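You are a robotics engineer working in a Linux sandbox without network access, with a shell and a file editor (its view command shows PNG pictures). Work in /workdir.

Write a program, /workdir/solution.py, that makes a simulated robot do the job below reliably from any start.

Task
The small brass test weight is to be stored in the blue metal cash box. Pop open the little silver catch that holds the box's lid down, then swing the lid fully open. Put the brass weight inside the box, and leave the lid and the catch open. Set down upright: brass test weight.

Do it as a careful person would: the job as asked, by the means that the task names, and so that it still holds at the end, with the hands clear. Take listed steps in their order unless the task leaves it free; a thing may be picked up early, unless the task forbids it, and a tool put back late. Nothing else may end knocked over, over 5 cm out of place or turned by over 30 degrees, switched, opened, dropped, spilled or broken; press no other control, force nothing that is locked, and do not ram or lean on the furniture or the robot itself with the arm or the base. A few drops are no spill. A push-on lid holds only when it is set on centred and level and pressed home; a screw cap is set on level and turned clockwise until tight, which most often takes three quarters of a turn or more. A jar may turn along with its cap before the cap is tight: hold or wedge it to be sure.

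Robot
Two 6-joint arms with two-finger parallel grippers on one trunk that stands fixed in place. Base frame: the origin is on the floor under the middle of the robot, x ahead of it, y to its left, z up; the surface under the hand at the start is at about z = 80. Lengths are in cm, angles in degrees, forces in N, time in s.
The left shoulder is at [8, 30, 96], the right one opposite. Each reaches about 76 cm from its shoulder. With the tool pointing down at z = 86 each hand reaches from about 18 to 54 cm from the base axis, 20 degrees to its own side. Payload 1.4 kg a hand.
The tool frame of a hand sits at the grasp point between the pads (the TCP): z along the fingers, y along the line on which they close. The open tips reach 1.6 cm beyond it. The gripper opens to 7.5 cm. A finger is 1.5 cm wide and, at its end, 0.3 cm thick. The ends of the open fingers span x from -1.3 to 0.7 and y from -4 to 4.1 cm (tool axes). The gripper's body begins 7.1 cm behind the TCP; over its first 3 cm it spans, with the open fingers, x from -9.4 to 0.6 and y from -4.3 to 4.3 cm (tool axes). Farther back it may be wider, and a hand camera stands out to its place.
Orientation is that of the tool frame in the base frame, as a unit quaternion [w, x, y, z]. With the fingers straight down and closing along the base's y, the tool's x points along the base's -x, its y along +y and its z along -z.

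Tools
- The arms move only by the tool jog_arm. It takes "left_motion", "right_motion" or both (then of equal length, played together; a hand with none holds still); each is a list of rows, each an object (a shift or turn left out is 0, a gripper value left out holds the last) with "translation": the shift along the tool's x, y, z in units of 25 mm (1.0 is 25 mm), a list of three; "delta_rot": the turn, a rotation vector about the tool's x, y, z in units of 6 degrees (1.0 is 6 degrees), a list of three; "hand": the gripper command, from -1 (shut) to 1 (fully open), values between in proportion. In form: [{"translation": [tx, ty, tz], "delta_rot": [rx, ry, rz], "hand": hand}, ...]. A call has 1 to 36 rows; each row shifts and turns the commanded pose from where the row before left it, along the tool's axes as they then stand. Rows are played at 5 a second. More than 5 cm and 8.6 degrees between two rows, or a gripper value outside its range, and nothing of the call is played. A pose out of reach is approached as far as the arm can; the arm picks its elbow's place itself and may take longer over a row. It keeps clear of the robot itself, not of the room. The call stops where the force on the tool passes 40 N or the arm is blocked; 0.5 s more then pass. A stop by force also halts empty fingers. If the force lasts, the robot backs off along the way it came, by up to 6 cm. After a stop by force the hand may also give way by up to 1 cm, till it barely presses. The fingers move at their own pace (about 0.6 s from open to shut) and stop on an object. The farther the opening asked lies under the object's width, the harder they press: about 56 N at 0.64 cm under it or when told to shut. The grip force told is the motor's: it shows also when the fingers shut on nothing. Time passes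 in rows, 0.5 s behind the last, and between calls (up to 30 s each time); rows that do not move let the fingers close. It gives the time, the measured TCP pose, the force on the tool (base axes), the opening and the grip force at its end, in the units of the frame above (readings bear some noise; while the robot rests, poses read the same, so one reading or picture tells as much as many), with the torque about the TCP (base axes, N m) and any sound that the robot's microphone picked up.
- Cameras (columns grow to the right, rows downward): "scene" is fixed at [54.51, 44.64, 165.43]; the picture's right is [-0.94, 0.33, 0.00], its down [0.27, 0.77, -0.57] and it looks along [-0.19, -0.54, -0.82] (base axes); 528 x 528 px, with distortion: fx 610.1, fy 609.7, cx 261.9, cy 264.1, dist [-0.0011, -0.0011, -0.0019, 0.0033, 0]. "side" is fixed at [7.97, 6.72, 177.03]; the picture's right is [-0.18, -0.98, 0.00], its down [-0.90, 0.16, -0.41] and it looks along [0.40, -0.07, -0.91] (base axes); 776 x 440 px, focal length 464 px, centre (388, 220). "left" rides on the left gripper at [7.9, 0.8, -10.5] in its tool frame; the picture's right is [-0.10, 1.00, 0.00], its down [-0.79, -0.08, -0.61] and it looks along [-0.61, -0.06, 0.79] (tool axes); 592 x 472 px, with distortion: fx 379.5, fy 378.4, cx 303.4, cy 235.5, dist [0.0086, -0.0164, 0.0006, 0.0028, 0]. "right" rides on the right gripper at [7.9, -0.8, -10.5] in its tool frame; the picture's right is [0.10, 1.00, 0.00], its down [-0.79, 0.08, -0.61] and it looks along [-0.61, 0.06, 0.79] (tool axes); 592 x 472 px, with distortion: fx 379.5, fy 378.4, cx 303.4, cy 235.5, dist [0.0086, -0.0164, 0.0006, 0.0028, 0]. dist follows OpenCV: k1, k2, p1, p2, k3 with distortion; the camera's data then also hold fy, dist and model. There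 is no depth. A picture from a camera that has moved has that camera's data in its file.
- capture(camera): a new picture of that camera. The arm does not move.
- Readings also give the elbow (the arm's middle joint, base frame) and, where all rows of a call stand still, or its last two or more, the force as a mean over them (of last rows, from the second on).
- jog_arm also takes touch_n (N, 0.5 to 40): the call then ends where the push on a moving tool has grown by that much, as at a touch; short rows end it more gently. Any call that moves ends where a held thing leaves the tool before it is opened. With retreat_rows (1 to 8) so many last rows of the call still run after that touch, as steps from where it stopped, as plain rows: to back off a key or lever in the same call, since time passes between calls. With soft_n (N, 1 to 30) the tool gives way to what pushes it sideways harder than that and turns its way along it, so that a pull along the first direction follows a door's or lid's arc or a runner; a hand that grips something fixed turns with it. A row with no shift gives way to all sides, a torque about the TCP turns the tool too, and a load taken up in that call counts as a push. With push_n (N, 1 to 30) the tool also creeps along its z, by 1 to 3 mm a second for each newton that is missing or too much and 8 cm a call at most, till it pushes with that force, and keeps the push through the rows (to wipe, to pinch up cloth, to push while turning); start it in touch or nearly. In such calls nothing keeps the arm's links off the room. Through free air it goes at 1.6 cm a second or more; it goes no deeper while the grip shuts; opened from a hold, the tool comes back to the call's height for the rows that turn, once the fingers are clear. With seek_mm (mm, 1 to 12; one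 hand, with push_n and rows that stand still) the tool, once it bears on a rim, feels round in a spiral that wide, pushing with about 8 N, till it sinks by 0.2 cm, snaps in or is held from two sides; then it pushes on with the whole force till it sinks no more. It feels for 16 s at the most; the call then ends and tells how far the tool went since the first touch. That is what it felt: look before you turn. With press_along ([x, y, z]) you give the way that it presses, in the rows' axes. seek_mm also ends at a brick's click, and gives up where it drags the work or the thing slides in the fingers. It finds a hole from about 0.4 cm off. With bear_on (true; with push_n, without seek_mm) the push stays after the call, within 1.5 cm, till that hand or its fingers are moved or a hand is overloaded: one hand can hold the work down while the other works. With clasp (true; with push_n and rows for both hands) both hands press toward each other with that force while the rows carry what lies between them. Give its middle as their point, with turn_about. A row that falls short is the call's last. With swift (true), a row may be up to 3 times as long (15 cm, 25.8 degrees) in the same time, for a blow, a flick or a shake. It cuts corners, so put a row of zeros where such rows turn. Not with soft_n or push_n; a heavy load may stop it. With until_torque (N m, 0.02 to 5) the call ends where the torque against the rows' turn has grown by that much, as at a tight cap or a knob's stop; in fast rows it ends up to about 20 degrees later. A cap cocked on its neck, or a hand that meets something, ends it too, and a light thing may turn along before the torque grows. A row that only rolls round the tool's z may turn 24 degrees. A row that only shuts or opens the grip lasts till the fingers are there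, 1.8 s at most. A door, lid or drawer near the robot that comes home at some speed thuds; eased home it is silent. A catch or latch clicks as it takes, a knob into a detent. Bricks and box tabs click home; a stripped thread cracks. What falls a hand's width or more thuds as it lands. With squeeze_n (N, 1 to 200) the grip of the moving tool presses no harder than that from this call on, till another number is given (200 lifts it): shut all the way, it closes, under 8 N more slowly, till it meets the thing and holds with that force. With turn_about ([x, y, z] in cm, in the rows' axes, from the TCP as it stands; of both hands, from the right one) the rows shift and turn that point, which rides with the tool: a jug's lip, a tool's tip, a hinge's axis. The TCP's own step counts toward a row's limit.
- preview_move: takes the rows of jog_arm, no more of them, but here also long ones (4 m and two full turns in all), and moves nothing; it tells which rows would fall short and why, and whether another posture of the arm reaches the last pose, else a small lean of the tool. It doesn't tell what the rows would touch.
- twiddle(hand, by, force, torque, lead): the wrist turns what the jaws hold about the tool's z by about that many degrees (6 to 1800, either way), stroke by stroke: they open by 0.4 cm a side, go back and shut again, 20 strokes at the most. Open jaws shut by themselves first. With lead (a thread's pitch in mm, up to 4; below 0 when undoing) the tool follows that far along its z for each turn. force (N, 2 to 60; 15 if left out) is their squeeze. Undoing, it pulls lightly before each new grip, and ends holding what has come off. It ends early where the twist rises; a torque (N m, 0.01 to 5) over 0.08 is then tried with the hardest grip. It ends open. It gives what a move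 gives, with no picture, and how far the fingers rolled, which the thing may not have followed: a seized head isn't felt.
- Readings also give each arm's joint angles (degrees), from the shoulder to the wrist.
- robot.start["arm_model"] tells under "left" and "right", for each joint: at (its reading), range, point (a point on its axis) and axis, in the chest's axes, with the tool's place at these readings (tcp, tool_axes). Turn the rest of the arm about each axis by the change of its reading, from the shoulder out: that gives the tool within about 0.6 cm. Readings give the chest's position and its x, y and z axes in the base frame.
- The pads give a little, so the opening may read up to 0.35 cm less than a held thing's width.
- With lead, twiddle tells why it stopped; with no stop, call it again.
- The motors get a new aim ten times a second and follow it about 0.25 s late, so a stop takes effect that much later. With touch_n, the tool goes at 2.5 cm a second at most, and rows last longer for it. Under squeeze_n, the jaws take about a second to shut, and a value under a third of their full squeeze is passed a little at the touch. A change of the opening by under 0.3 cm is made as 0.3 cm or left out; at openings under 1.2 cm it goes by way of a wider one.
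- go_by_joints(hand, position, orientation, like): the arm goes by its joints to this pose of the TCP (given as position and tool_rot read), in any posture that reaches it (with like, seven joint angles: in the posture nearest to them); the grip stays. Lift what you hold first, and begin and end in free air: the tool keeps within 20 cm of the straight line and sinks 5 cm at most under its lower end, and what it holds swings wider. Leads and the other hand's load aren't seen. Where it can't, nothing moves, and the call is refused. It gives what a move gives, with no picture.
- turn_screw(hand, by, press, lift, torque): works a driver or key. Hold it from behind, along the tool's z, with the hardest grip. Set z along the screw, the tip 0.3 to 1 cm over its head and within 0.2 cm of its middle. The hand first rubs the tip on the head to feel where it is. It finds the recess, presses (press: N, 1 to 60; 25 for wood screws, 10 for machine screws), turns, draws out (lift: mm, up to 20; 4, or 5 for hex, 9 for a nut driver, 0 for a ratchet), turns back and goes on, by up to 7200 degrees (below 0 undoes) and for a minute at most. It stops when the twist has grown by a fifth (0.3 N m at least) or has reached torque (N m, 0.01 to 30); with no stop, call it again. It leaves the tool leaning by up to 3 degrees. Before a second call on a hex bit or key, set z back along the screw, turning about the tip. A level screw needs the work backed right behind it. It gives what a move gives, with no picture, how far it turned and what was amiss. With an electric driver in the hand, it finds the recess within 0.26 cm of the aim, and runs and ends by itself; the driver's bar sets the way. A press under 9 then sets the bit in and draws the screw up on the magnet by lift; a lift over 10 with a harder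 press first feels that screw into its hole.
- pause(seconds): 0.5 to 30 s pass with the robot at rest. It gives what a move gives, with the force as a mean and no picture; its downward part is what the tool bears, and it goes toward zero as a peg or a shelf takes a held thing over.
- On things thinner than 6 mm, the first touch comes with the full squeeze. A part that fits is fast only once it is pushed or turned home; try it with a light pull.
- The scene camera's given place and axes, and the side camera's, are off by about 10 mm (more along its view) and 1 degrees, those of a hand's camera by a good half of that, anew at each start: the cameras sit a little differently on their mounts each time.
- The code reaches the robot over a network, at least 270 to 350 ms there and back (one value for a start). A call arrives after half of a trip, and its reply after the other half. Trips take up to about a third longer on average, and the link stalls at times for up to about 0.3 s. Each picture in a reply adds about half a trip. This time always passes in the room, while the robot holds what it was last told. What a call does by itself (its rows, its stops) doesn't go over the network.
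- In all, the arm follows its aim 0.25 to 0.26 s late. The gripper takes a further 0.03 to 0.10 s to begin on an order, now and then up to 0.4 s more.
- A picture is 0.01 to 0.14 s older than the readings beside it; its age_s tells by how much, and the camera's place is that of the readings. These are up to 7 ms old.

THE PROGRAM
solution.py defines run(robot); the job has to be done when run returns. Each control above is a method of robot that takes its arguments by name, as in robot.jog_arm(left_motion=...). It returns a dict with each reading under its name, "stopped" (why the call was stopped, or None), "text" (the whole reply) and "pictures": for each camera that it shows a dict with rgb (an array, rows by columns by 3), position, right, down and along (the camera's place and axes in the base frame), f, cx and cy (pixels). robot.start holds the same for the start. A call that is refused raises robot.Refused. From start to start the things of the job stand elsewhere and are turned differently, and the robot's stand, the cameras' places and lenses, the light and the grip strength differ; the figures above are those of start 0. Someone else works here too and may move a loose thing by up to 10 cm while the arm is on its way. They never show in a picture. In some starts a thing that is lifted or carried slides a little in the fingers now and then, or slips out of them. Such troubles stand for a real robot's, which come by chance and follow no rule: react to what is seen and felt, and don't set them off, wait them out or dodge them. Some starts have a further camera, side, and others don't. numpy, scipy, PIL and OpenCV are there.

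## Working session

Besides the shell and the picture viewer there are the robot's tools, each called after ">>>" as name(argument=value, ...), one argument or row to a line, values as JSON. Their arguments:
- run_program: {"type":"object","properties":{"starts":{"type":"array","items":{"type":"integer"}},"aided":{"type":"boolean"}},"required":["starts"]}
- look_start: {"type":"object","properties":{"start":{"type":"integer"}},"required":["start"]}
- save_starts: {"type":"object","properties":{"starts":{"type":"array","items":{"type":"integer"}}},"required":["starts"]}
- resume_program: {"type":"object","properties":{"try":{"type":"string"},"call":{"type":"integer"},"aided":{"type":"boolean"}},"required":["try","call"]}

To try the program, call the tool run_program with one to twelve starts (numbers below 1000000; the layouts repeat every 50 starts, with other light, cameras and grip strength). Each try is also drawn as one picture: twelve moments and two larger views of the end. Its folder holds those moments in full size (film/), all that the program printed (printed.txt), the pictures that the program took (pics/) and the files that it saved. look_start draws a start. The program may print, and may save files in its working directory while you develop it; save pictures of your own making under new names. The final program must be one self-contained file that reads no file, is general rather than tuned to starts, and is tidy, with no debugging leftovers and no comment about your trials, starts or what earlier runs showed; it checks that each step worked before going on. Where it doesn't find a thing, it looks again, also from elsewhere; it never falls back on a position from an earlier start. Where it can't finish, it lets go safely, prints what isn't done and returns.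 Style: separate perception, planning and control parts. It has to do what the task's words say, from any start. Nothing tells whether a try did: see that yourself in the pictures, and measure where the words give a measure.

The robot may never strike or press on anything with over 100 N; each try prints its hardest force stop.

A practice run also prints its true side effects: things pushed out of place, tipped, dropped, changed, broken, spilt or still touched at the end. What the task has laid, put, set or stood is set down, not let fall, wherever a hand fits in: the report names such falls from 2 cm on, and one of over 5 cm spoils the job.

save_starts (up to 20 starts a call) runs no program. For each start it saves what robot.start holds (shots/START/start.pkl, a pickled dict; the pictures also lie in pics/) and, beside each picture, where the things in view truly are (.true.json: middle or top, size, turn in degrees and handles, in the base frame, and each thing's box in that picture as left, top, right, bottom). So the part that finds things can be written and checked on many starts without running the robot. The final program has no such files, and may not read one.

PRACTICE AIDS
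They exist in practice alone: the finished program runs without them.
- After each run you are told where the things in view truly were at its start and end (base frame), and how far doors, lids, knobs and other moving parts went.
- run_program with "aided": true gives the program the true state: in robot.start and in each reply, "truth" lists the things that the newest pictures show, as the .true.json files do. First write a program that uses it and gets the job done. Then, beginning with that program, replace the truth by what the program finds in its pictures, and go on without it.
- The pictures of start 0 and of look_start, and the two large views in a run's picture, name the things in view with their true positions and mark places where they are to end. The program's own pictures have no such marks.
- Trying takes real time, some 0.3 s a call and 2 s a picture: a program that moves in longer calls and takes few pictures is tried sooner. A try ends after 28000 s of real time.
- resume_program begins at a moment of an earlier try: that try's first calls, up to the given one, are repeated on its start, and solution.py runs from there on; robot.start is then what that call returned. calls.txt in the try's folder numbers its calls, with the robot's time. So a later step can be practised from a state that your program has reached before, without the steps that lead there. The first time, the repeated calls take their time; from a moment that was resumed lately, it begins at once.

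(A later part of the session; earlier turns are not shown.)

```bash
cd /workdir && cat src/a_geometry.py
```

```text
"""Opens the cash box's catch and lid and stands the brass test weight inside it.

The file has four parts: geometry (frames and shapes), perception, planning and control.
Lengths are in cm and angles in degrees. The box frame has its origin under the middle of the
box, x to the right of someone who faces the catch, y toward the hinge and z up.
"""
import copy
import itertools
import math

import cv2
import numpy as np
from scipy.ndimage import map_coordinates
from scipy.spatial.distance import cdist
from scipy.spatial.transform import Rotation

# ======================================================================================
# Geometry
# ======================================================================================

SIDES = ("left", "right")
X, Y, Z = np.eye(3)


def unit(v):
    v = np.asarray(v, float)
    return v / np.maximum(np.linalg.norm(v, axis=-1, keepdims=True), 1e-12)


def norm(v):
    return np.linalg.norm(v, axis=-1)


def rotation(vector):
    """Rotation matrices for rotation vectors in degrees."""
    vector = np.asarray(vector, float)
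    matrices = Rotation.from_rotvec(np.radians(vector.reshape(-1, 3))).as_matrix()
    return matrices.reshape(vector.shape[:-1] + (3, 3))


def rotation_vector(matrix):
    vectors = np.degrees(Rotation.from_matrix(matrix.reshape(-1, 3, 3)).as_rotvec())
    return vectors.reshape(matrix.shape[:-2] + (3,))


def turn(axis, degrees):
    return rotation(np.asarray(degrees, float)[..., None] * axis)


def pose(R=np.eye(3), p=(0.0, 0.0, 0.0)):
    R, p = np.asarray(R, float), np.asarray(p, float)
    T = np.zeros(np.broadcast_shapes(R.shape[:-2], p.shape[:-1]) + (4, 4))
    T[..., :3, :3], T[..., :3, 3], T[..., 3, 3] = R, p, 1.0
    return T


def rotate(R, v):
    return (R @ np.asarray(v, float)[..., None])[..., 0]


def inverse(T):
    R = np.swapaxes(T[..., :3, :3], -1, -2)
    return pose(R, -rotate(R, T[..., :3, 3]))


def apply(T, points):
    """Points (..., n, 3) moved by the poses T (..., 4, 4)."""
    return np.asarray(points, float) @ np.swapaxes(T[..., :3, :3], -1, -2) + T[..., None, :3, 3]


def at(T, point):
    """One point moved by the poses T."""
    return rotate(T[..., :3, :3], point) + T[..., :3, 3]


def shifted(T, shift):
    return pose(T[..., :3, :3], T[..., :3, 3] + shift)


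def holding(R, local, point):
    """The pose with rotation R that has its own point `local` at `point`."""
    return pose(R, np.asarray(point, float) - rotate(R, local))


def turn_about(point, axis, degrees):
    return holding(turn(axis, degrees), point, point)


def nudge(T, change, centre):
    """T shifted by change[:3] and turned by change[3:] about a point, all in its outer frame."""
    change = np.asarray(change, float)
    return holding(rotation(change[..., 3:]), centre, centre + change[..., :3]) @ T


def blend(A, B, share):
    """Poses on the straight way from A to B."""
    share = np.asarray(share, float)[..., None]
    spin = rotation_vector(A[:3, :3].T @ B[:3, :3])
    return pose(A[:3, :3] @ rotation(share * spin), A[:3, 3] + share * (B[:3, 3] - A[:3, 3]))


def line(A, B, step=1.0, angle=4.0):
    """Poses from A (left out) to B, at most `step` and `angle` apart."""
    spin = norm(rotation_vector(A[:3, :3].T @ B[:3, :3]))
    count = max(1, math.ceil(max(norm(B[:3, 3] - A[:3, 3]) / step, spin / angle)))
    return blend(A, B, np.arange(1, count + 1) / count)


def through(poses, step=0.5):
    """Closely spaced poses on straight ways through some poses."""
    return np.concatenate([[poses[0]]] + [line(A, B, step) for A, B in zip(poses, poses[1:])])


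def heading(T):
    return math.degrees(math.atan2(T[1, 0], T[0, 0]))


def wrap(degrees):
    return (degrees + 180.0) % 360.0 - 180.0


def grid(*axes):
    return np.stack(np.meshgrid(*axes, indexing="ij"), -1).reshape(-1, len(axes)).astype(float)


def scatter(count, *ranges):
    low, high = np.array(ranges, float).T
    return np.random.default_rng(count).uniform(low, high, (count, len(ranges)))


def in_batches(function, items, size):
    """The function's results for all items, got a few at a time to save memory."""
    return np.concatenate([function(part) for part in np.array_split(items, len(items) // size + 1)])


def evolve(judge, seeds, spread, rounds=6, size=240):
    """Improves the best of the seeds by random changes. Returns the best numbers and their score."""
    random = np.random.default_rng(0)
    crowd, scores = seeds, judge(seeds)
    for number in range(rounds):
        best = np.argsort(-scores)[:max(3, size // (6 + 4 * number))]
        changes = random.normal(size=(size, crowd.shape[1])) * spread * 0.15 ** (number / rounds)
        children = crowd[random.choice(best, size)] + changes * (random.random(changes.shape) < 0.6)
        crowd, scores = np.r_[crowd[best], children], np.r_[scores[best], judge(children)]
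    return crowd[scores.argmax()], scores.max()


class Block:
    """A cuboid between two corners of a frame."""

    def __init__(self, low, high, frame=np.eye(4)):
        self.low, self.high, self.frame = np.array(low, float), np.array(high, float), frame
        self.middle, self.half = (self.low + self.high) / 2, (self.high - self.low) / 2

    def moved(self, T):
        return Block(self.low, self.high, T @ self.frame)

    def grown(self, margin):
        return Block(self.low - margin, self.high + margin, self.frame)

    def corners(self):
        return apply(self.frame, grid(*zip(self.low, self.high)))

    def distance(self, points):
        """Signed distance of points (..., 3) from the surface."""
        back = inverse(self.frame)
        local = back[:3, :3] @ points.reshape(-1, 3).T + (back[:3, 3] - self.middle)[:, None]
        beyond = np.abs(local) - self.half[:, None]
        outside = np.sqrt((np.maximum(beyond, 0.0) ** 2).sum(0))
        return (outside + np.minimum(beyond.max(0), 0.0)).reshape(points.shape[:-1])

    def hides(self, eye, points, slack=0.15):
        """Whether the block lies between the eye and the points."""
        back = inverse(self.frame)
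        origin = at(back, eye)
        ray = apply(back, points) - origin
        ray = np.where(np.abs(ray) < 1e-9, 1e-9, ray)
        a, b = (self.low - origin) / ray, (self.high - origin) / ray
        enter, leave = np.minimum(a, b).max(-1), np.maximum(a, b).min(-1)
        return (enter < leave) & (leave > 0) & (enter < 1 - slack / norm(ray))


# ---- The cash box and the weight ----

BODY = Block((-12, -8, 0), (12, 8, 7.5))
LID = Block((-12, -8, 7.52), (12, 8, 8.15))
SHUT_BOX = Block((-12, -8, 0), (12, 8, 8.15))
TAB = Block((4.05, -7.35, 8.15), (9.0, -6.7, 10.0))
PIN = Block((-0.28, -9.27, 7.55), (0.28, -8.0, 8.02))
HOOK_ARM = Block((-1.2, -8.9, 4.0), (-0.55, -8.35, 8.2))
HOOK_BAR = Block((-1.2, -8.9, 8.2), (0.7, -8.35, 8.85))
HUB = Block((-0.75, -8.87, 4.05), (0.75, -8.1, 5.5))
WING = Block((-0.37, -10.48, 3.45), (0.37, -8.87, 6.15))
CATCH = (HOOK_ARM, HOOK_BAR, HUB, WING)
CATCH_PIVOT = np.array([0.0, -8.5, 4.8])
HINGE = np.array([0.0, 8.0, 7.8])
CATCH_OPEN, LID_OPEN = 80.0, 105.0
WALL, FLOOR = 0.4, 0.3
WALLS = (Block((-12, -8, 0), (12, WALL - 8, 7.5)), Block((-12, 8 - WALL, 0), (12, 8, 7.5)),
         Block((-12, -8, 0), (WALL - 12, 8, 7.5)), Block((12 - WALL, -8, 0), (12, 8, 7.5)))
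INSIDE = Block((WALL - 12, WALL - 8, FLOOR), (12 - WALL, 8 - WALL, 7.5))
WEIGHT = Block((-1.95, -1.95, 0), (1.95, 1.95, 6.1))
WEIGHT_RADIUS, WEIGHT_CORE = 1.95, np.array([0.0, 0.0, 2.6])
# The weight's body, neck and knob, each as rings of a radius at a height.
WEIGHT_RINGS = (((1.95, 0.05), (1.95, 4.0), (0.7, 4.7)), ((0.65, 4.7), (0.65, 5.4)), ((0.7, 5.2), (1.2, 5.6), (1.15, 6.1)))


def lid_frame(degrees):
    return turn_about(HINGE, -X, degrees)


def catch_frame(degrees):
    return turn_about(CATCH_PIVOT, -Y, degrees)


def standing(place):
    """Poses of the weight that stands upright at places on a surface."""
    return pose(p=place)


def lying(place, direction):
    """Poses of the weight that lies at places on a surface, with its knob toward a direction."""
    return holding(turn(Z, direction) @ turn(Y, 90.0), WEIGHT_CORE, np.asarray(place, float) + WEIGHT_RADIUS * Z)


def rest_change(before, after):
    """The shift, and for a lying weight the turn on its surface, that takes it from one pose at rest to another."""
    headings = [math.degrees(math.atan2(T[1, 2], T[0, 2])) for T in (before, after)]
    spin = headings[1] - headings[0] if max(before[2, 2], after[2, 2]) < 0.5 else 0.0
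    return holding(turn(Z, spin), at(before, WEIGHT_CORE), at(after, WEIGHT_CORE))


def is_like(weight, other, distance):
    """Whether two poses of the weight have about the same axis, and are within a distance."""
    return weight[:3, 2] @ other[:3, 2] > 0.9 and norm(at(weight - other, WEIGHT_CORE)) < distance


def is_in_box(weight, box):
    return BODY.distance(at(inverse(box) @ weight, WEIGHT_CORE)) < 0


# ---- The robot ----

TIP, GRIP_POINT = np.array([0.1, 0.0, 1.55]), np.array([0.0, 0.0, 0.6])
FULL_WIDTH = 7.5
# Sections through a finger: z, then the x of its slanted side, then its thickness.
FINGER = np.array([(1.55, -0.45, 0.28), (0.2, -1.75, 0.52), (-1.1, -2.95, 0.78), (-3.0, -4.7, 1.55),
                   (-4.95, -6.7, 2.35), (-6.0, -9.2, 2.4), (-7.1, -9.2, 2.4)])
FINGER_BACK = 0.7


def chain(a, b, radius, spacing=None):
    """Spheres (x, y, z, r) along a line."""
    a, b = np.array(a, float), np.array(b, float)
    count = math.ceil(norm(b - a) / (spacing or 0.8 * radius)) + 1
    return np.c_[np.linspace(a, b, count), np.full(count, radius)]


def finger_points(width):
    """Points (x, y, z, 0) on the surface of both fingers, dense near the tips."""
    points = []
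    for z in (1.55, 1.1, 0.6, 0.1, -0.5, -1.1, -2.0, -3.0, -4.0, -4.95, -6.0, -7.1):
        slant, thick = (np.interp(-z, -FINGER[:, 0], FINGER[:, k]) for k in (1, 2))
        count = min(5, 2 + int((FINGER_BACK - slant) / 0.9))
        for x in np.linspace(slant, FINGER_BACK, count):
            for y in (width / 2 + thick,) + ((width / 2,) if width > 1.0 else ()):
                points += [(x, y, z, 0.0), (x, -y, z, 0.0)]
    return np.array(points)


def fingertip_skin(spacing=0.33, length=4.4):
    """Points all over the ends of the shut fingers, with a small allowance."""
    points = []
    for z in np.arange(TIP[2], TIP[2] - length, -spacing):
        slant, thick = (np.interp(-z, -FINGER[:, 0], FINGER[:, k]) + more for k, more in ((1, -0.2), (2, 0.08)))
        xs = np.linspace(slant, FINGER_BACK, min(8, 2 + round((FINGER_BACK - slant) / spacing / 1.5)))
        ys = np.linspace(-thick, thick, 2 + round(1.5 * thick / spacing))[1:-1]
        points += [(x, y, z) for x in xs for y in (-thick, thick)] + [(x, y, z) for x in xs[[0, -1]] for y in ys]
    return np.array(points)


SKIN = fingertip_skin()
HAND_SPHERES = np.concatenate(
    [chain((x, -4.0, -8.3), (x, 4.0, -8.3), 1.4, 2.0) for x in (-0.7, -3.2, -5.7, -8.1)]
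    + [chain((-4.4, 0, -11), (-4.4, 0, -14), 3.1), chain((-8.2, 0, -11), (-8.2, 0, -11), 1.9),
       chain((-1.5, 0, -12.7), (8.0, 0, -11.5), 1.0, 1.3), chain((8.7, 0, -11.6), (8.7, 0, -11.6), 2.2)])
WRIST_SPHERES = np.concatenate([chain((-6.3, 0, 7.4), (0.3, 0, 7.4), 3.6), chain((-4.8, 0, 4), (-4.8, 0, 4), 2.6),
                                chain((0, -1, 0), (0, 1, 0), 3.4), chain((0, 0, 3), (0, 0, 3), 3.0)])
FOREARM_SPHERES = np.concatenate([chain((-5.8, 0, 6), (-5.8, 0, 24.5), 3.5), chain((0, -1.6, 0), (0, 1.6, 0), 3.6),
                                  chain((-6, -1.6, 5), (-6, 1.6, 5), 4.0)])
UPPER_ARM_SPHERES = chain((0, 0, 12), (0, 0, 24), 3.6)
MOVING_JOINTS = [0, 1, 3, 4, 5, 6]
LEAST_BEND = 9.0


class Arm:
    """Kinematics and shape of one arm, in the base frame. Joint vectors hold the readings of the six moving joints."""

    def __init__(self, start, side):
        model = start["arm_model"][side]
        chest = pose(np.array(start["chest axes"], float).T, start["chest position"])
        axes = np.array(model["axis"], float)[MOVING_JOINTS] @ chest[:3, :3].T
        points = apply(chest, np.array(model["point"], float)[MOVING_JOINTS])
        tcp = at(chest, model["tcp"])
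        for j in range(5, -1, -1):
            back = turn_about(points[j], unit(axes[j]), -model["at"][MOVING_JOINTS[j]])
            axes[j + 1:] = axes[j + 1:] @ back[:3, :3].T
            points[j + 1:] = apply(back, points[j + 1:])
            tcp = at(back, tcp)
        self.side = side
        self.limits = np.array(model["range"], float)[MOVING_JOINTS]
        self.sign = np.sign(axes[0, 2])
        self.base = np.array([points[0, 0], points[0, 1], points[1, 2]])
        self.shoulder = points[1, 0] - points[0, 0]
        self.upper = points[2, 2] - points[1, 2]
        self.fore = (points[3] - points[2]) * (1, 0, 1)
        self.straight = -math.degrees(math.atan2(self.fore[0], self.fore[2]))
        self.wrist = points[4, 2] - points[3, 2]
        self.reach = np.array([tcp[0] - points[5, 0], 0.0, abs(tcp[1] - points[4, 1])])
        self.offsets, self.seat = np.zeros(6), np.eye(4)

    def corrected(self, errors):
        """The same arm with six joint offsets, and a shift and a turn of the whole arm."""
        arm = copy.copy(self)
        arm.offsets, arm.seat = errors[:6], nudge(np.eye(4), errors[6:], self.base)
        return arm

    def frames(self, q):
        """Frames of the upper arm, forearm, wrist and tool."""
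        q = np.moveaxis(q + self.offsets, -1, 0)
        upper = self.seat @ pose(turn(Z, self.sign * q[0]), self.base) @ pose(turn(Y, q[1]), self.shoulder * X)
        fore = upper @ pose(turn(Y, q[2]), self.upper * Z)
        wrist = fore @ pose(turn(Y, q[3]), self.fore)
        R = turn(X, self.sign * (q[4] - 90.0)) @ turn(Z, self.sign * q[5])
        return upper, fore, wrist, wrist @ pose(R, self.wrist * Z + rotate(R, self.reach))

    def tool(self, q):
        return self.frames(q)[3]

    def solve(self, T):
        """Joints for tool poses, or for the nearest ones, and the room left to the next limit (below 0: out of reach)."""
        T = inverse(self.seat) @ T
        centre = at(T, -self.reach) - self.base
        yaw = np.degrees(np.arctan2(centre[..., 1], centre[..., 0]))
        R = turn(Z, -yaw) @ T[..., :3, :3]
        pitch = np.degrees(np.arctan2(R[..., 0, 2], R[..., 2, 2]))
        pitch = (pitch + 60.0) % 360.0 - 60.0
        lean = -np.degrees(np.arcsin(np.clip(R[..., 1, 2], -1, 1)))
        rest = turn(X, -lean) @ turn(Y, -pitch) @ R
        roll = np.degrees(np.arctan2(rest[..., 1, 0], rest[..., 0, 0]))
        out = norm(centre[..., :2]) - self.shoulder - self.wrist * np.sin(np.radians(pitch))
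        up = centre[..., 2] - self.wrist * np.cos(np.radians(pitch))
        fore, span = norm(self.fore), np.hypot(out, up)
        cosine = (span ** 2 - self.upper ** 2 - fore ** 2) / (2 * self.upper * fore)
        bend = np.arccos(np.clip(cosine, -1, math.cos(math.radians(LEAST_BEND))))
        shoulder = np.degrees(np.arctan2(out, up) - np.arctan2(fore * np.sin(bend), self.upper + fore * np.cos(bend)))
        elbow = np.degrees(bend) + self.straight
        q = np.stack([self.sign * yaw, shoulder, elbow, pitch - shoulder - elbow,
                      90.0 + self.sign * lean, self.sign * roll], -1) - self.offsets
        room = np.minimum(q - self.limits[:, 0], self.limits[:, 1] - q).min(-1)
        return q, np.minimum(room, 8.0 * (self.upper + fore - span))

    def spheres(self, q, width):
        """Centres (..., n, 3) and radii (n) that cover the arm; the fingers' points come first."""
        upper, fore, wrist, tool = self.frames(q)
        parts = ((tool, finger_points(width)), (tool, HAND_SPHERES), (wrist, WRIST_SPHERES),
                 (fore, FOREARM_SPHERES), (upper, UPPER_ARM_SPHERES))
        return (np.concatenate([apply(T, s[:, :3]) for T, s in parts], -2),
                np.concatenate([s[:, 3] for _, s in parts]))
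```

```bash
cd /workdir && cat src/c_planning.py src/f_weight.py
```

```text
# ======================================================================================
# Planning
# ======================================================================================

CHEST = Block((-12, -42, 70), (14, 42, 88))
DOWN = np.diag([-1.0, 1.0, -1.0])
HOPELESS = -1000.0


def attitude(numbers):
    """Tool rotations from a tilt away from straight down (two numbers) and a roll."""
    numbers = np.asarray(numbers, float)
    return rotation(numbers[..., :3] * (1, 1, 0)) @ DOWN @ turn(Z, numbers[..., 2])


def reward(slack, plenty):
    """0 for plenty of slack, -1 for none, and steeply less where slack is missing."""
    share = np.minimum(np.asarray(slack, float) / plenty, 1.0)
    return np.where(share > 0, -(1 - share) ** 2, -1 + 20 * share)


def best_of(plans):
    return max((plan for plan in plans if plan), key=lambda plan: plan.score, default=None)


def reachable_first(room, judge, limit=600, rank=None):
    """Scores from a costly judge, which only gets the indices of some candidates that are within reach."""
    scores = HOPELESS + room
    chosen = np.flatnonzero(room > 0)
    chosen = (chosen if rank is None else chosen[np.argsort(rank[chosen])])[:limit]
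    if len(chosen):
        scores[chosen] = np.maximum(in_batches(judge, chosen, 50), HOPELESS / 2)
    return scores


class Space:
    """What an arm has to keep clear of: the counter, some blocks, and the other arm's spheres."""

    def __init__(self, blocks, spheres=None):
        self.blocks, self.spheres = tuple(blocks), spheres

    def plus(self, blocks):
        return Space(self.blocks + tuple(blocks), self.spheres)

    def distance(self, points, counter=True):
        gaps = points[..., 2] - TABLE if counter else np.inf
        for block in self.blocks + (CHEST,):
            gaps = np.minimum(gaps, block.distance(points))
        if self.spheres is not None:
            centres, radii = self.spheres
            flat = points.reshape(-1, 3)
            near = np.flatnonzero(((flat > centres.min(0) - 14) & (flat < centres.max(0) + 14)).all(-1))
            apart = np.full(len(flat), 8.0)
            apart[near] = in_batches(lambda part: (cdist(part, centres) - radii).min(-1, initial=8.0), flat[near], 2000)
            gaps = np.minimum(gaps, apart.reshape(gaps.shape))
        return gaps

    def gaps(self, arm, q, width):
        """Clearance of the fingers, and of the rest of the arm."""
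        centres, radii = arm.spheres(q, width)
        return split_gaps(self.distance(centres), radii)


def split_gaps(distances, radii):
    fingers = int((radii == 0).sum())
    return distances[..., :fingers].min(-1), (distances[..., fingers:] - radii[fingers:]).min(-1)


def box_obstacles(lid, catch):
    """The box's parts, with its thin walls made thicker toward the outside; with no lid angle, the lid is left out."""
    walls = tuple(Block(wall.low - 1.2 * (wall.high < 0) * (1, 1, 0), wall.high + 1.2 * (wall.low > 0) * (1, 1, 0))
                  for wall in WALLS)
    parts = [block.moved(catch_frame(catch)) for block in (HOOK_ARM, HOOK_BAR, WING)]
    if lid is not None:
        parts += [block.moved(lid_frame(lid)) for block in (LID, TAB)]
    return tuple(parts) + (walls if lid is not None and lid > 60 else (BODY,))


def stand_off(arm, T, space, width, distance=4.5):
    """The pose that is farthest in the open of those at a distance from T."""
    shifts = distance * unit(scatter(200, (-1, 1), (-1, 1), (-0.2, 1)))
    poses = shifted(T, shifts[:, None] * np.array([[0.15], [0.4], [0.7], [1.0]]))
    q, room = arm.solve(poses)
    gaps = np.minimum(*space.gaps(arm, q, width))
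    return poses[(gaps[:, -1] + 3 * np.minimum(gaps.min(-1), 1.0) + np.minimum(room.min(-1), 3.0)).argmax(), -1]


def plan_route(arm, start, goal, space, width, load=None, margin=3.0):
    """Tool poses on a smooth, free way between two joint vectors, or None.

    `load` holds points on what is carried, in the tool's frame.
    """
    def curve(bends, count):
        t = np.linspace(0, 1, count)[:, None]
        bends = bends.reshape(-1, 2, 1, 6)
        return start + t * (goal - start) + 4 * t * (1 - t) * ((1 - t) * bends[:, 0] + t * bends[:, 1])

    def clearance(q):
        gaps = np.minimum(*space.gaps(arm, q, width))
        if load is not None:
            gaps = np.minimum(gaps, space.distance(apply(arm.tool(q), load)).min(-1))
        return gaps

    first, last = clearance(np.array([start, goal]))

    def rate(bends, count):
        q = curve(bends, count)
        steps = norm(np.diff(arm.tool(q)[..., :3, 3], axis=-2)) + 0.05 * norm(np.diff(q, axis=-2))
        gone = np.c_[np.zeros(len(q)), np.cumsum(steps, -1)]
        need = np.minimum(margin, np.minimum(first + 0.25 * gone, last + 0.25 * (gone[:, -1:] - gone)))
        room = np.minimum(q - arm.limits[:, 0], arm.limits[:, 1] - q).min(-1)
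        room = np.minimum(room, 0.3 * (q[..., 2] - arm.straight))
        room = room - np.minimum(2.0, np.minimum(room[:, :1], room[:, -1:]))
        return np.minimum(np.minimum(clearance(q) - need, room).min(-1), 0.0), gone[:, -1]

    def judge(bends):
        missing, length = rate(bends, 22)
        return 40 * missing - length

    bends = np.zeros(12)
    if rate(bends, 60)[0][0] < -0.1:
        spread = np.tile([25.0, 35.0, 30.0, 35.0, 30.0, 20.0], 2)
        random = np.random.default_rng(2)
        seeds = (np.tile(random.normal(size=(300, 6)), 2) + 0.5 * random.normal(size=(300, 12))) * spread
        bends, _ = evolve(lambda crowd: in_batches(judge, crowd, 20), seeds * random.uniform(0.2, 1.0, (300, 1)),
                          0.4 * spread, rounds=7, size=70)
    missing, length = rate(bends, 80)
    if missing[0] < -0.4 * margin:
        return None
    return arm.tool(curve(bends, max(2, math.ceil(length[0] / 0.7)))[0, 1:])


class Sight:
    """Points to look at, the best distance for it, and a function that rates places of the camera."""

    def __init__(self, points, distance, merit=lambda eyes: 0.0):
        self.points, self.distance, self.merit = points, distance, merit


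def box_sight(box, lid, catch):
    """The whole box, from where the angle of its catch shows while it is shut, and else that of its lid."""
    catch = apply(catch_frame(catch), [(0.5, -8.7, 8.8), (-1.2, -8.9, 8.8), (0, -10.4, 6.1), (0, -10.4, 3.5)])
    rim = np.r_[grid((-12, -6, 6, 12), (-8,), (8.2,)), grid((-12, 12), (-3, 8), (8.2,))]
    if lid < 1:
        return Sight(apply(box, np.r_[rim, [(0, 8, 8.2)], catch]), 24.0,
                     lambda eyes: 1.2 * catch_aspect(apply(inverse(box), eyes)))
    top = apply(lid_frame(lid), grid((-12.2, 0, 12.2), (-8.2,), (7.8,)))
    return Sight(apply(box, np.r_[rim, top, catch[:2]]), 34.0, lambda eyes: 2.0 * np.minimum(
        norm(np.cross(unit(apply(inverse(box), eyes) - top[1]), lid_frame(lid)[:3, 2])), 0.75))


def weight_sight(weights):
    """Poses of the weight from as steeply above as may be: from aslant it looks alike whether it stands or lies."""
    points = apply(np.array(weights), WEIGHT.corners()).reshape(-1, 3)
    return Sight(points, 24.0, lambda eyes: 3.0 * unit(eyes - points.mean(0))[:, 2])


def in_sight(lens, cameras, points, hiders):
    """For camera poses (n) and points (m): whether each shows, clear of the picture's edge and the fingers."""
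    pixels = lens.project(points, inverse(cameras))
    seen = lens.shows(pixels) & ((pixels > 25) & (pixels < lens.size - 25)).all(-1)
    for block in hiders:
        seen &= ~block.hides(cameras[:, None, :3, 3], points)
    return seen


def plan_look(arm, lens, mount, sight, hiders, near, loyalty, space, width, margin=4.0):
    """Joints from which the hand camera has a good view of a sight, or None.

    Each degree by which the joints differ from `near` costs `loyalty`; seeing all points is worth 6.
    """
    points, distance, middle = sight.points, sight.distance, sight.points.mean(0)

    def cameras_of(numbers):
        R = attitude(numbers) @ mount[:3, :3]
        ray = unit(np.c_[numbers[:, 4:6], np.ones(len(numbers))])
        return holding(R, ray * numbers[:, 3:4], middle)

    def judge(numbers):
        cameras = cameras_of(numbers)
        q, room = arm.solve(cameras @ inverse(mount))
        change = norm((q - near) * (1, 1, 1, 1, 1, 0.6))

        def score(chosen):
            seen = in_sight(lens, cameras[chosen], points, hiders).mean(-1)
            gaps = np.minimum(*space.gaps(arm, q[chosen], width))
            steep = np.minimum(unit(cameras[chosen, :3, 3] - middle)[:, 2], 0.6)
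            return (6 * seen + reward(gaps - margin, 2.0) + 0.5 * reward(room[chosen] - 3, 10.0) + 1.5 * steep
                    - 4 * np.log(np.maximum(numbers[chosen, 3], 1) / distance) ** 2 - loyalty * change[chosen]
                    + sight.merit(cameras[chosen, :3, 3]))
        return reachable_first(room, score, rank=change * loyalty + np.arange(len(room)) % 7 / 3)

    seeds = scatter(20000, (-85, 85), (-95, 60), (-180, 180), (0.8 * distance, 1.6 * distance), (-0.4, 0.4), (-0.45, 0.1))
    numbers, _ = evolve(judge, seeds, np.array([12, 12, 20, 4, 0.12, 0.12]))
    q, room = arm.solve(cameras_of(numbers[None])[0] @ inverse(mount))
    return q if room > 1 and min(space.gaps(arm, q, width)) > margin - 1 else None


# ---- The weight ----

BODY_PITCHES, KNOB_PITCHES = np.arange(-132.0, 133.0, 6.0), np.arange(-66.0, -47.0, 3.0)
# Poses of the tool in the weight's frame: with the pads on its body, or on its knob for the longest reach.
GRASPS = np.r_[holding(DOWN @ turn(Y, BODY_PITCHES), (-0.45, 0.0, 0.15), WEIGHT_CORE),
               holding(DOWN @ turn(Y, KNOB_PITCHES), (0.15, 0.0, 0.7), (0.0, 0.0, 5.8))]
WEIGHT_HULL = np.r_[WeightMatcher.PARTS[0][:36:2], WeightMatcher.PARTS[2][-18::6]]
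# How high the weight is lifted straight up at first, and in all on the counter and in the box.
CLEAR_OF_REST, COUNTER_RISE, BOX_RISE = 2.5, 7.0, 10.2
TRANSFER_COST, KNOB_COST, EDGE_COST = 1.8, 2.2, 0.5


def is_by_knob(grasps):
    return grasps[..., 2, 3] > 4.5


def grasp_width(grasp):
    return 2.4 if is_by_knob(grasp) else 2 * WEIGHT_RADIUS


def slid_grasps(grasp, load, width):
    """What a grasp may have become as the load slid down, the likeliest first. The fingers' width tells body from knob."""
    if width > 3.1:
        return shifted(grasp, np.outer((0.0, 1.2, 2.4, 3.6), load[2, :3]))
    return (grasp if is_by_knob(grasp) else shifted(grasp, (5.0 - at(grasp, TIP)[2]) * Z))[None]


class Hold:
    """How a hand meets the resting weight: `path` leads from the grasp straight up and then into the open."""

    def __init__(self, side, grasp, rest, path, score):
        self.side, self.grasp, self.rest, self.path, self.score = side, grasp, rest, path, score


def hold_paths(arm, tools, slant, lean, rise, shares):
    """Paths that lift the tools, then go back along them by `slant` and lean them outward."""
    shares = np.asarray(shares)
    heights = np.r_[0.0, CLEAR_OF_REST + (rise - CLEAR_OF_REST) * shares]
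    shares = np.r_[0.0, shares][:, None]
    back = -tools[:, :3, 2] * (1, 1, 0) * slant[:, None] * (rise - CLEAR_OF_REST)
    axes = unit(np.cross(tools[:, :3, 3] - arm.base, Z)) * lean[:, None]
    return pose(rotation(axes[:, None] * shares) @ tools[:, None, :3, :3],
                tools[:, None, :3, 3] + heights[:, None] * Z + back[:, None] * shares)


def plan_holds(arm, space, rests, in_box, grasps=GRASPS, effort=400):
    """For each of the grasps, the best hold at any of the weight's poses at rest, or None."""
    random = np.random.default_rng(3)
    count = 40 * effort
    rest, grasp = random.integers(len(rests), size=count), random.integers(len(grasps), size=count)
    upright = rests[rest, 2, 2] > 0.5
    spin = np.where(upright, random.uniform(0, 360, count), 180.0 * random.integers(2, size=count))
    tools = rests[rest] @ pose(turn(Z, spin)) @ grasps[grasp]
    usable = np.flatnonzero((tools[:, 2, 2] < -0.4) & (upright | ~is_by_knob(grasps[grasp])))
    usable = usable[arm.solve(tools[usable])[1] > 2][:3 * effort]
    rest, grasp, tools = rest[usable], grasp[usable], tools[usable]
    if in_box:
        rise, (slant, lean) = BOX_RISE, (random.uniform(-0.4, 1, (2, len(tools))).clip(0) * [[0.9], [22.0]])
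    else:
        rise, slant, lean = COUNTER_RISE, np.full(len(tools), 1.5), np.zeros(len(tools))
    holds = [None] * len(grasps)
    if not len(tools):
        return holds
    paths = hold_paths(arm, tools, slant, lean, rise, (0.0, 0.5, 1.0) if in_box else (0.0, 1.0))
    q, room = arm.solve(paths)

    def score(chosen):
        fingers, others = space.gaps(arm, q[chosen], FULL_WIDTH)
        carried = apply(paths[chosen] @ inverse(grasps[grasp[chosen]])[:, None], WEIGHT_HULL)
        return (2 * reward(room[chosen].min(-1) - 2, 8.0) + 2 * reward(others.min(-1) - 0.8, 2.2)
                + 2 * reward(fingers.min(-1) - 0.2, 1.1) + 2 * reward(space.distance(carried, False).min((-1, -2)) - 0.6, 1.6)
                - 0.6 * (1 + tools[chosen, 2, 2]) - 0.01 * lean[chosen] - 0.2 * slant[chosen] * in_box
                - KNOB_COST * is_by_knob(grasps[grasp[chosen]])
                - 0.04 * in_box * norm(rests[rest[chosen], :3, 3] - rests[:, :3, 3].mean(0)))

    scores = reachable_first(room.min(-1) - 2, score, effort)
    for index in np.argsort(scores):
        if scores[index] > -20:
            holds[grasp[index]] = Hold(arm.side, grasps[grasp[index]], rests[rest[index]], paths[index], scores[index])
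    return holds


def spots_in_box(box):
    """Poses of the weight all over the box's floor."""
    return box @ standing(grid(np.arange(-9.0, 9.1, 0.5), np.arange(-5.0, 5.1, 0.5), (FLOOR,)))


def spots_on_counter(box, edge, space):
    """Free places on the counter on both sides of the box, well behind its edge."""
    spots = grid(edge + np.array([6.0, 12.0, 19.0]), box[1, 3] + np.arange(-22.0, 42.0, 4.5), (TABLE,))
    free = np.minimum(space.distance(spots + 3.0 * Z, False), BODY.moved(box).distance(spots + 3.0 * Z))
    return spots[(free > 5.5) & (spots[:, 1] > -36.0)]


def plan_transfer(arms, spaces, weight, box, edge):
    """The first pair of holds, to pick the weight up and to put it down, on its best way into the box; or None.

    Where no hand can do it in one go, the weight is set down on the counter and grasped anew.
    """
    def table(rests, in_box, effort):
        return [hold for side in SIDES for hold in plan_holds(arms[side], spaces[side], rests, in_box, effort=effort)]

    def scores(holds):
        return np.array([HOPELESS if hold is None else hold.score for hold in holds])

    picks = table(weight[None], is_in_box(weight, box), 700)
    puts = table(spots_in_box(box), True, 3000)
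    worth = scores(puts)
    if (scores(picks) + worth).max() < -TRANSFER_COST - 0.6:
        spots = spots_on_counter(box, edge, spaces[SIDES[0]])
        rests = list(standing(spots))
        if weight[2, 2] < 0.5:
            rests += [lying(spot, direction) for spot in spots[spots[:, 0] > edge + 10][::3] for direction in range(0, 360, 45)]
        relays = [table(rest[None], False, 130) for rest in rests]
        for _ in range(3):
            for relay, rest in zip(relays, rests):
                onward = scores(relay) + (scores(relay) + worth).max() - TRANSFER_COST - EDGE_COST * (rest[0, 3] < edge + 8)
                puts = [hold if new > old else put for hold, put, new, old in zip(relay, puts, onward, worth)]
                worth = np.maximum(worth, onward)
    best = (scores(picks) + worth).argmax()
    return (picks[best], puts[best]) if picks[best] and puts[best] else None


# ---- Choosing among hands, ways and places ----

class Planner:
    """Makes the plans for the scene as it is known, and the hands as they stand."""

    HARDEST_ANGLE = 52.0
    DRAG_COST = 1.3
    # Pulls and turns that keep the box near its home, then some that have to be undone, each with its cost.
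    DETOURS = ((2.0, 20.0, DRAG_COST), (4.0, 45.0, 2.0), (4.0, 70.0, 2.4))

    def __init__(self, scene, hands):
        self.scene, self.hands, self.catch_model = scene, hands, CatchModel()
        self.failed_strokes, self.tried_swings = [], []

    def space(self, side, box=None, parts=None, weight=True):
        """The obstacles for one arm: maybe with the box elsewhere, with other parts of it, or without the weight."""
        scene, other = self.scene, self.hands[SIDES[side == "left"]]
        box = scene.box if box is None else box
        blocks = [block.moved(box) for block in parts or box_obstacles(scene.lid, scene.catch)]
        if weight and scene.weight is not None:
            blocks.append(WEIGHT.moved(scene.weight))
        centres, radii = other.arm.spheres(other.rest if self.hands[side].is_parked() else other.joints, FULL_WIDTH)
        keep = (radii > 0) | (np.arange(len(radii)) % 6 == 0)
        return Space(blocks + shop_blocks(scene.edge, box), (centres[keep], radii[keep] + 2.0))

    def route(self, hand, goal):
        load = None if hand.grasp is None else apply(inverse(hand.grasp), WEIGHT_HULL)
        for margin in (3.5, 2.0):
            route = plan_route(hand.arm, hand.joints, goal, self.space(hand.side), hand.width, load, margin)
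            if route is not None:
                return route
        return None

    def clearance(self, hand, path):
        """How near the open hand gets to anything but the counter and the weight on a path, up to 1 cm."""
        centres, radii = hand.arm.spheres(hand.arm.solve(path)[0], FULL_WIDTH)
        return min((self.space(hand.side, weight=False).distance(centres, False) - radii).min(), 1.0)

    def look(self, hand, sight, near, loyalty):
        hiders = [block.moved(self.scene.box).grown(-0.15) for block in solid_parts(self.scene.lid)]
        return plan_look(hand.arm, hand.lens(), self.scene.tracker.mounts[hand.side], sight, hiders, near, loyalty,
                         self.space(hand.side), hand.width)

    def stroke(self, sides, angle, box):
        return best_of(plan_stroke(self.catch_model, self.hands[side].arm, box, angle, self.space(side, box),
                                   self.hands[side].joints, self.failed_strokes) for side in sides)

    def swing(self, sides, box):
        lid, lidless, found = self.scene.lid, box_obstacles(None, self.scene.catch), []
        for side in sides:
            arm, joints, space = self.hands[side].arm, self.hands[side].joints, self.space(side, box, lidless)
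            found += [plan_pinch(arm, box, swinging(lid), space, joints),
                      plan_shove(arm, box, lid, space, joints) if lid > 10
                      else plan_prise(arm, box, max(self.scene.catch, 60.0), space, joints)]
        for swing in filter(None, found):
            again = sum((tried.side, tried.held) == (swing.side, swing.held) for tried in self.tried_swings)
            swing.score -= 1.5 * again if lid < 1 else 1.5 * (swing.held > 0)
        return best_of(found)

    def drag(self, sides, move):
        """How to slide the box toward a pose in its present frame: by its tab while it is shut, or by a push; or None."""
        scene, found = self.scene, []
        for hand in map(self.hands.get, sides):
            found.append(plan_nudge(hand.arm, scene.box, move, scene.lid, scene.catch, self.space(hand.side), hand.joints))
            if scene.lid < 1:
                space = self.space(hand.side, parts=box_obstacles(None, scene.catch))
                found.append(plan_pinch(hand.arm, scene.box, sliding(move), space, hand.joints))
        return best_of(drag for drag in filter(None, found) if drag.score > -12)

    def places(self, pull, spins):
        """Poses of the box that are drawn toward the robot and turned from its home, on a way clear of the weight."""
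        scene = self.scene
        home = scene.box @ scene.home
        shift = pull * unit(min((hand.arm.base - home[:3, 3] for hand in self.hands.values()), key=norm) * (1, 1, 0))
        shift[0] = min(0.0, max(shift[0], scene.edge + 7.5 - home[0, 3]))
        goals = [shifted(home @ pose(turn(Z, spin)), shift) for spin in spins]
        return [goal for goal in goals if scene.weight is None or min(
            BODY.moved(box).distance(at(scene.weight, WEIGHT_CORE)) for box in blend(scene.box, goal, np.linspace(0.2, 1, 5))) > 4]

    def best_place(self, rate, best, offers):
        """The best of (worth, move of the box or None, side), and the offers of a pose and its cost, rated by a function."""
        for goal, cost in offers:
            drag = self.drag(SIDES, inverse(self.scene.box) @ goal) if best[0] < -1.1 - cost else None
            if drag:
                worth, side = rate(self.scene.box @ drag.slide())
                best = max(best, (worth - cost + 0.5 * drag.score, drag.slide(), side), key=lambda entry: entry[0])
        return best[1:]

    def place_for_catch(self):
        """How the box should be moved for its catch to be within reach (None: not at all), and the hand for the catch."""
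        def rate(box):
            stroke = self.stroke(SIDES, max(self.scene.catch, self.HARDEST_ANGLE), box)
            return stroke.score, stroke.side

        worth, side = rate(self.scene.box)
        return self.best_place(rate, (worth, None, side), [(goal, cost) for pull, spin, cost in self.DETOURS
                                                           for goal in self.places(pull, (-spin, spin))])

    def place_for_lid(self):
        """How the box should be moved to be near its home, with its lid and its floor within reach, and the lid's hand."""
        def rate(box):
            swing, opened = self.swing(SIDES, box), box_obstacles(LID_OPEN, self.scene.catch)
            hold = best_of(hold for side, hand in self.hands.items() for hold in plan_holds(
                hand.arm, self.space(side, box, opened, False), spots_in_box(box), True, effort=1000))
            return swing.score + (hold.score if hold else -20.0), swing.side

        worth, side = rate(self.scene.box) if self.scene.is_near_home(3.2, 25.0) else (HOPELESS, SIDES[0])
        pull, spin, cost = self.DETOURS[0]
        return self.best_place(rate, (worth, None, side), [(goal, cost) for goal in self.places(pull, (0.0, -spin, spin))])

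    def transfer(self):
        scene = self.scene
        return plan_transfer({side: hand.arm for side, hand in self.hands.items()},
                             {side: self.space(side, weight=False) for side in SIDES}, scene.weight, scene.box, scene.edge)

    def plumb_path(self, hand):
        """A hold's path that leads straight up from the ground under the held weight, or None where that is not free."""
        hull = apply(hand.load, WEIGHT_HULL)
        shifts = np.outer(TABLE - hull[:, 2].min() + np.array([0.0, CLEAR_OF_REST, COUNTER_RISE]), Z)
        path = shifted(hand.pose, shifts)
        gap = min(self.clearance(hand, path), self.space(hand.side).distance(hull + shifts[:, None], False).min())
        return path if gap > 0.8 and hull[:, 0].min() > self.scene.edge and hand.can_reach(path, 0.5) else None

    def place_for_load(self, hand):
        """The best hold to put the carried weight down: in the box, or else on the counter; or None."""
        box, space = self.scene.box, self.space(hand.side)
        spots = spots_on_counter(box, self.scene.edge, space)
        for rests, in_box, least in ((spots_in_box(box), True, -3.5), (standing(spots), False, -20),
                                     (np.concatenate([lying(spots, way) for way in range(0, 360, 45)]), False, -20)):
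            hold = plan_holds(hand.arm, space, rests, in_box, hand.grasp[None], 600)[0]
            if hold and hold.score > least - KNOB_COST * is_by_knob(hand.grasp):
                return hold
        return None
```

```bash
cd /workdir && cat src/g_control.py
```

```text
# ======================================================================================
# Control
# ======================================================================================

class Failed(Exception):
    """A step did not work."""


def read_pose(reply, side):
    w, x, y, z = reply[side + "_tool_rot"]
    return pose(Rotation.from_quat([x, y, z, w]).as_matrix(), reply[side + "_position"])


class Hand:
    """Moves one arm. Poses are true ones, as far as the tracker knows the errors of the readings.

    While it carries the weight, `grasp` is the tool's pose in the weight's frame.
    """

    # How far friction makes each joint trail its command as a rule, and how far it may be driven against a load.
    SLACK = np.array([0.22, 0.5, 0.4, 0.35, 0.45, 0.3])
    MOST_STRAIN = np.array([2.0, 3.0, 3.5, 5.0, 5.0, 6.0])

    def __init__(self, robot, side, tracker):
        self.robot, self.side, self.tracker, self.nominal = robot, side, tracker, tracker.arms[side]
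        self.read(robot.start)
        self.aim, self.opening, self.grasp, self.rest = self.joints.copy(), FULL_WIDTH, None, None
        self.slack, self.sag, self.strain = self.SLACK.copy(), np.zeros(6), np.zeros(6)

    def read(self, reply):
        self.joints, self.width = self.nominal.solve(read_pose(reply, self.side))[0], reply[self.side + "_width"]
        self.overstretched = reply[self.side + "_joint angles"][MOVING_JOINTS[2]] < self.nominal.straight - 1.0

    @property
    def arm(self):
        return self.tracker.arm(self.side)

    @property
    def pose(self):
        return self.arm.tool(self.joints)

    @property
    def load(self):
        """The pose of the weight that it carries."""
        return self.pose @ inverse(self.grasp)

    @property
    def offset(self):
        """What is added to the joints' commands for the arm's own weight and for its load."""
        return self.sag + self.strain

    def is_parked(self):
        return norm(self.joints - self.rest) < 6

    def is_empty(self):
        """Whether the fingers are too close together for any part of the weight."""
        return self.width < 0.8

    def can_reach(self, poses, shortfall):
        """Whether the fingertips get within a distance of each of the poses."""
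        joints = np.clip(self.arm.solve(poses)[0], *self.nominal.limits.T)
        return norm(at(self.arm.tool(joints) - poses, TIP)).max() < shortfall

    def lens(self):
        """A view that tells which part of the camera's picture the fingers leave free."""
        view = View(self.robot.start["pictures"][self.side], self.side)
        view.cover_hand(self.tracker.mounts[self.side], self.width)
        return view

    def play(self, joints, opening=None, **options):
        """Commands the joint vectors, one a row. Raises Failed where the robot stops the move."""
        limits = self.nominal.limits + (0.3, -0.3)
        limits[2, 0] = self.nominal.straight + LEAST_BEND - 3.0
        self.opening = self.opening if opening is None else opening
        rows, last = [], self.nominal.tool(self.aim)
        for q in np.clip(joints, limits[:, 0], limits[:, 1]):
            for T in line(last, self.nominal.tool(q), 4.8, 8.3):
                step, last = inverse(last) @ T, T
                rows.append({"translation": (step[:3, 3] / 2.5).tolist(), "hand": 2 * self.opening / FULL_WIDTH - 1,
                             "delta_rot": (rotation_vector(step[:3, :3]) / 6).tolist()})
            self.aim = q
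        was_overstretched = self.overstretched
        for first in range(0, len(rows), 36):
            reply = self.robot.jog_arm(**{self.side + "_motion": rows[first:first + 36]}, **options)
            self.read(reply)
            if reply["stopped"]:
                self.aim = self.joints
                raise Failed(f"the {self.side} arm was stopped: {reply['stopped']}")
        if self.overstretched and not was_overstretched:
            raise Failed(f"the {self.side} elbow has been pushed past straight")

    def follow(self, poses, pace=3.5, loaded=False):
        """Goes along closely spaced poses, at most `pace` a row, gently at both ends.

        Where it ends tells of the load, or else of the joints' sag and friction.
        """
        path = np.r_[[self.joints], self.arm.solve(np.asarray(poses))[0]]
        tools = self.nominal.tool(path)
        steps = inverse(tools[:-1]) @ tools[1:]
        effort = np.maximum(norm(steps[:, :3, 3]) / pace, norm(rotation_vector(steps[:, :3, :3])) / min(7.5, 3 * pace))
        effort = np.r_[0.0, np.cumsum(effort + 1e-6)]
        time = np.linspace(0, 1, math.ceil(1.35 * effort[-1]) + 1)
        marks = effort[-1] * (time - 0.3 * np.sin(2 * np.pi * time) / (2 * np.pi))
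        path = np.stack([np.interp(marks, effort, joint) for joint in path.T], -1)
        lead, aims = self.lead(), []
        for before, q in zip(path, path[1:]):
            lead = np.clip(lead + 3 * (q - before), -self.slack, self.slack)
            aims.append(q + lead + self.offset)
        self.play(aims)
        error, way = path[-1] - self.joints, np.sign(lead) * (np.abs(lead) > 0.9 * self.slack)
        if loaded:
            self.strain = np.clip(self.strain + 0.7 * error, -self.MOST_STRAIN, self.MOST_STRAIN)
        else:
            self.sag += 0.25 * np.clip(error, -1, 1) * np.abs(way)
            if pace <= 1.5:
                self.slack = np.clip(self.slack + 0.3 * way * np.clip(error, -1, 1), 0.5 * self.SLACK, 2.5 * self.SLACK)

    def lead(self):
        """How far the command is ahead of each joint for its friction."""
        return np.clip(self.aim - self.joints - self.offset, -self.slack, self.slack)

    def move(self, target, pace=1.5):
        self.follow(line(self.pose, target, 0.5), pace)

    def work(self, poses, stretch=3.0, pace=1.2, tolerance=0.25):
        """Goes along poses with a load, which it learns stretch by stretch, and presses on to the last one."""
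        length = norm(np.diff(at(poses, TIP), axis=0)).sum()
        for part in np.array_split(poses, min(len(poses), math.ceil(length / stretch + 0.01))):
            self.follow(part, pace, True)
        for _ in range(3):
            if norm(self.miss(poses[-1])) > tolerance:
                self.follow(poses[-1:], pace, True)

    def aim_for(self, goal):
        """The command that brings the joints from rest to a goal near by."""
        error, lead = goal - self.joints, self.aim - self.joints - self.offset
        way = np.sign(error) * (np.abs(error) > 0.15)
        lead = np.where((way != 0) & (way * lead < 0.6 * self.slack), 0.6 * way * self.slack, lead)
        return goal + np.clip(lead, -3.5 * self.SLACK, 3.5 * self.SLACK) + self.offset

    def miss(self, target):
        return at(target, TIP) - at(self.pose, TIP)

    def settle(self, target, tolerance=0.13, tries=5):
        """Works the fingertips onto a pose near by. Returns how far off they stay."""
        for _ in range(tries):
            if norm(self.miss(target)) < tolerance:
                break
            self.play([self.aim_for(self.arm.solve(target)[0])])
        return norm(self.miss(target))

    def push(self, start, way, length, give, step=0.4):
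        """Goes along a line step by step, till its end or till the hand trails by `give`.

        Returns the poses passed, and how much of the length is left.
        """
        passed, side_step, lead = [self.pose], np.zeros(3), self.lead()
        travel, before = -self.miss(start) @ way, self.joints
        while True:
            gone = -self.miss(start) @ way
            if gone > length - 0.08 or travel - gone > give:
                return np.array(passed), length - gone
            if len(passed) > 1:
                side_step = np.clip(side_step + 0.5 * (self.miss(start) + gone * way), -0.6, 0.6)
            travel += np.clip(length - gone, 0.25, step)
            q = self.arm.solve(shifted(start, travel * way + side_step))[0]
            lead, before = np.clip(lead + 1.5 * (q - before), -self.slack, self.slack), q
            self.play([q + lead + self.offset])
            passed.append(self.pose)

    def grip(self, opening, squeeze=200):
        self.play([self.aim] * 2, opening, squeeze_n=squeeze)

    def mend_elbow(self):
        """Brings back an elbow that is past straight: with the arm raised, the wrist's limit forces it through."""
        raised = np.minimum(self.joints, (np.inf, 30.0, np.inf, np.inf, np.inf, np.inf))
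        bent = np.r_[raised[:3], self.nominal.limits[3, 1], raised[4:]]
        self.follow(self.arm.tool(np.r_[np.linspace(self.joints, raised, 30), np.linspace(raised, bent, 30)]))

    def relax(self):
        """Stops pressing and bearing."""
        self.strain = np.zeros(6)
        self.play([self.joints + self.sag] * 2)
```

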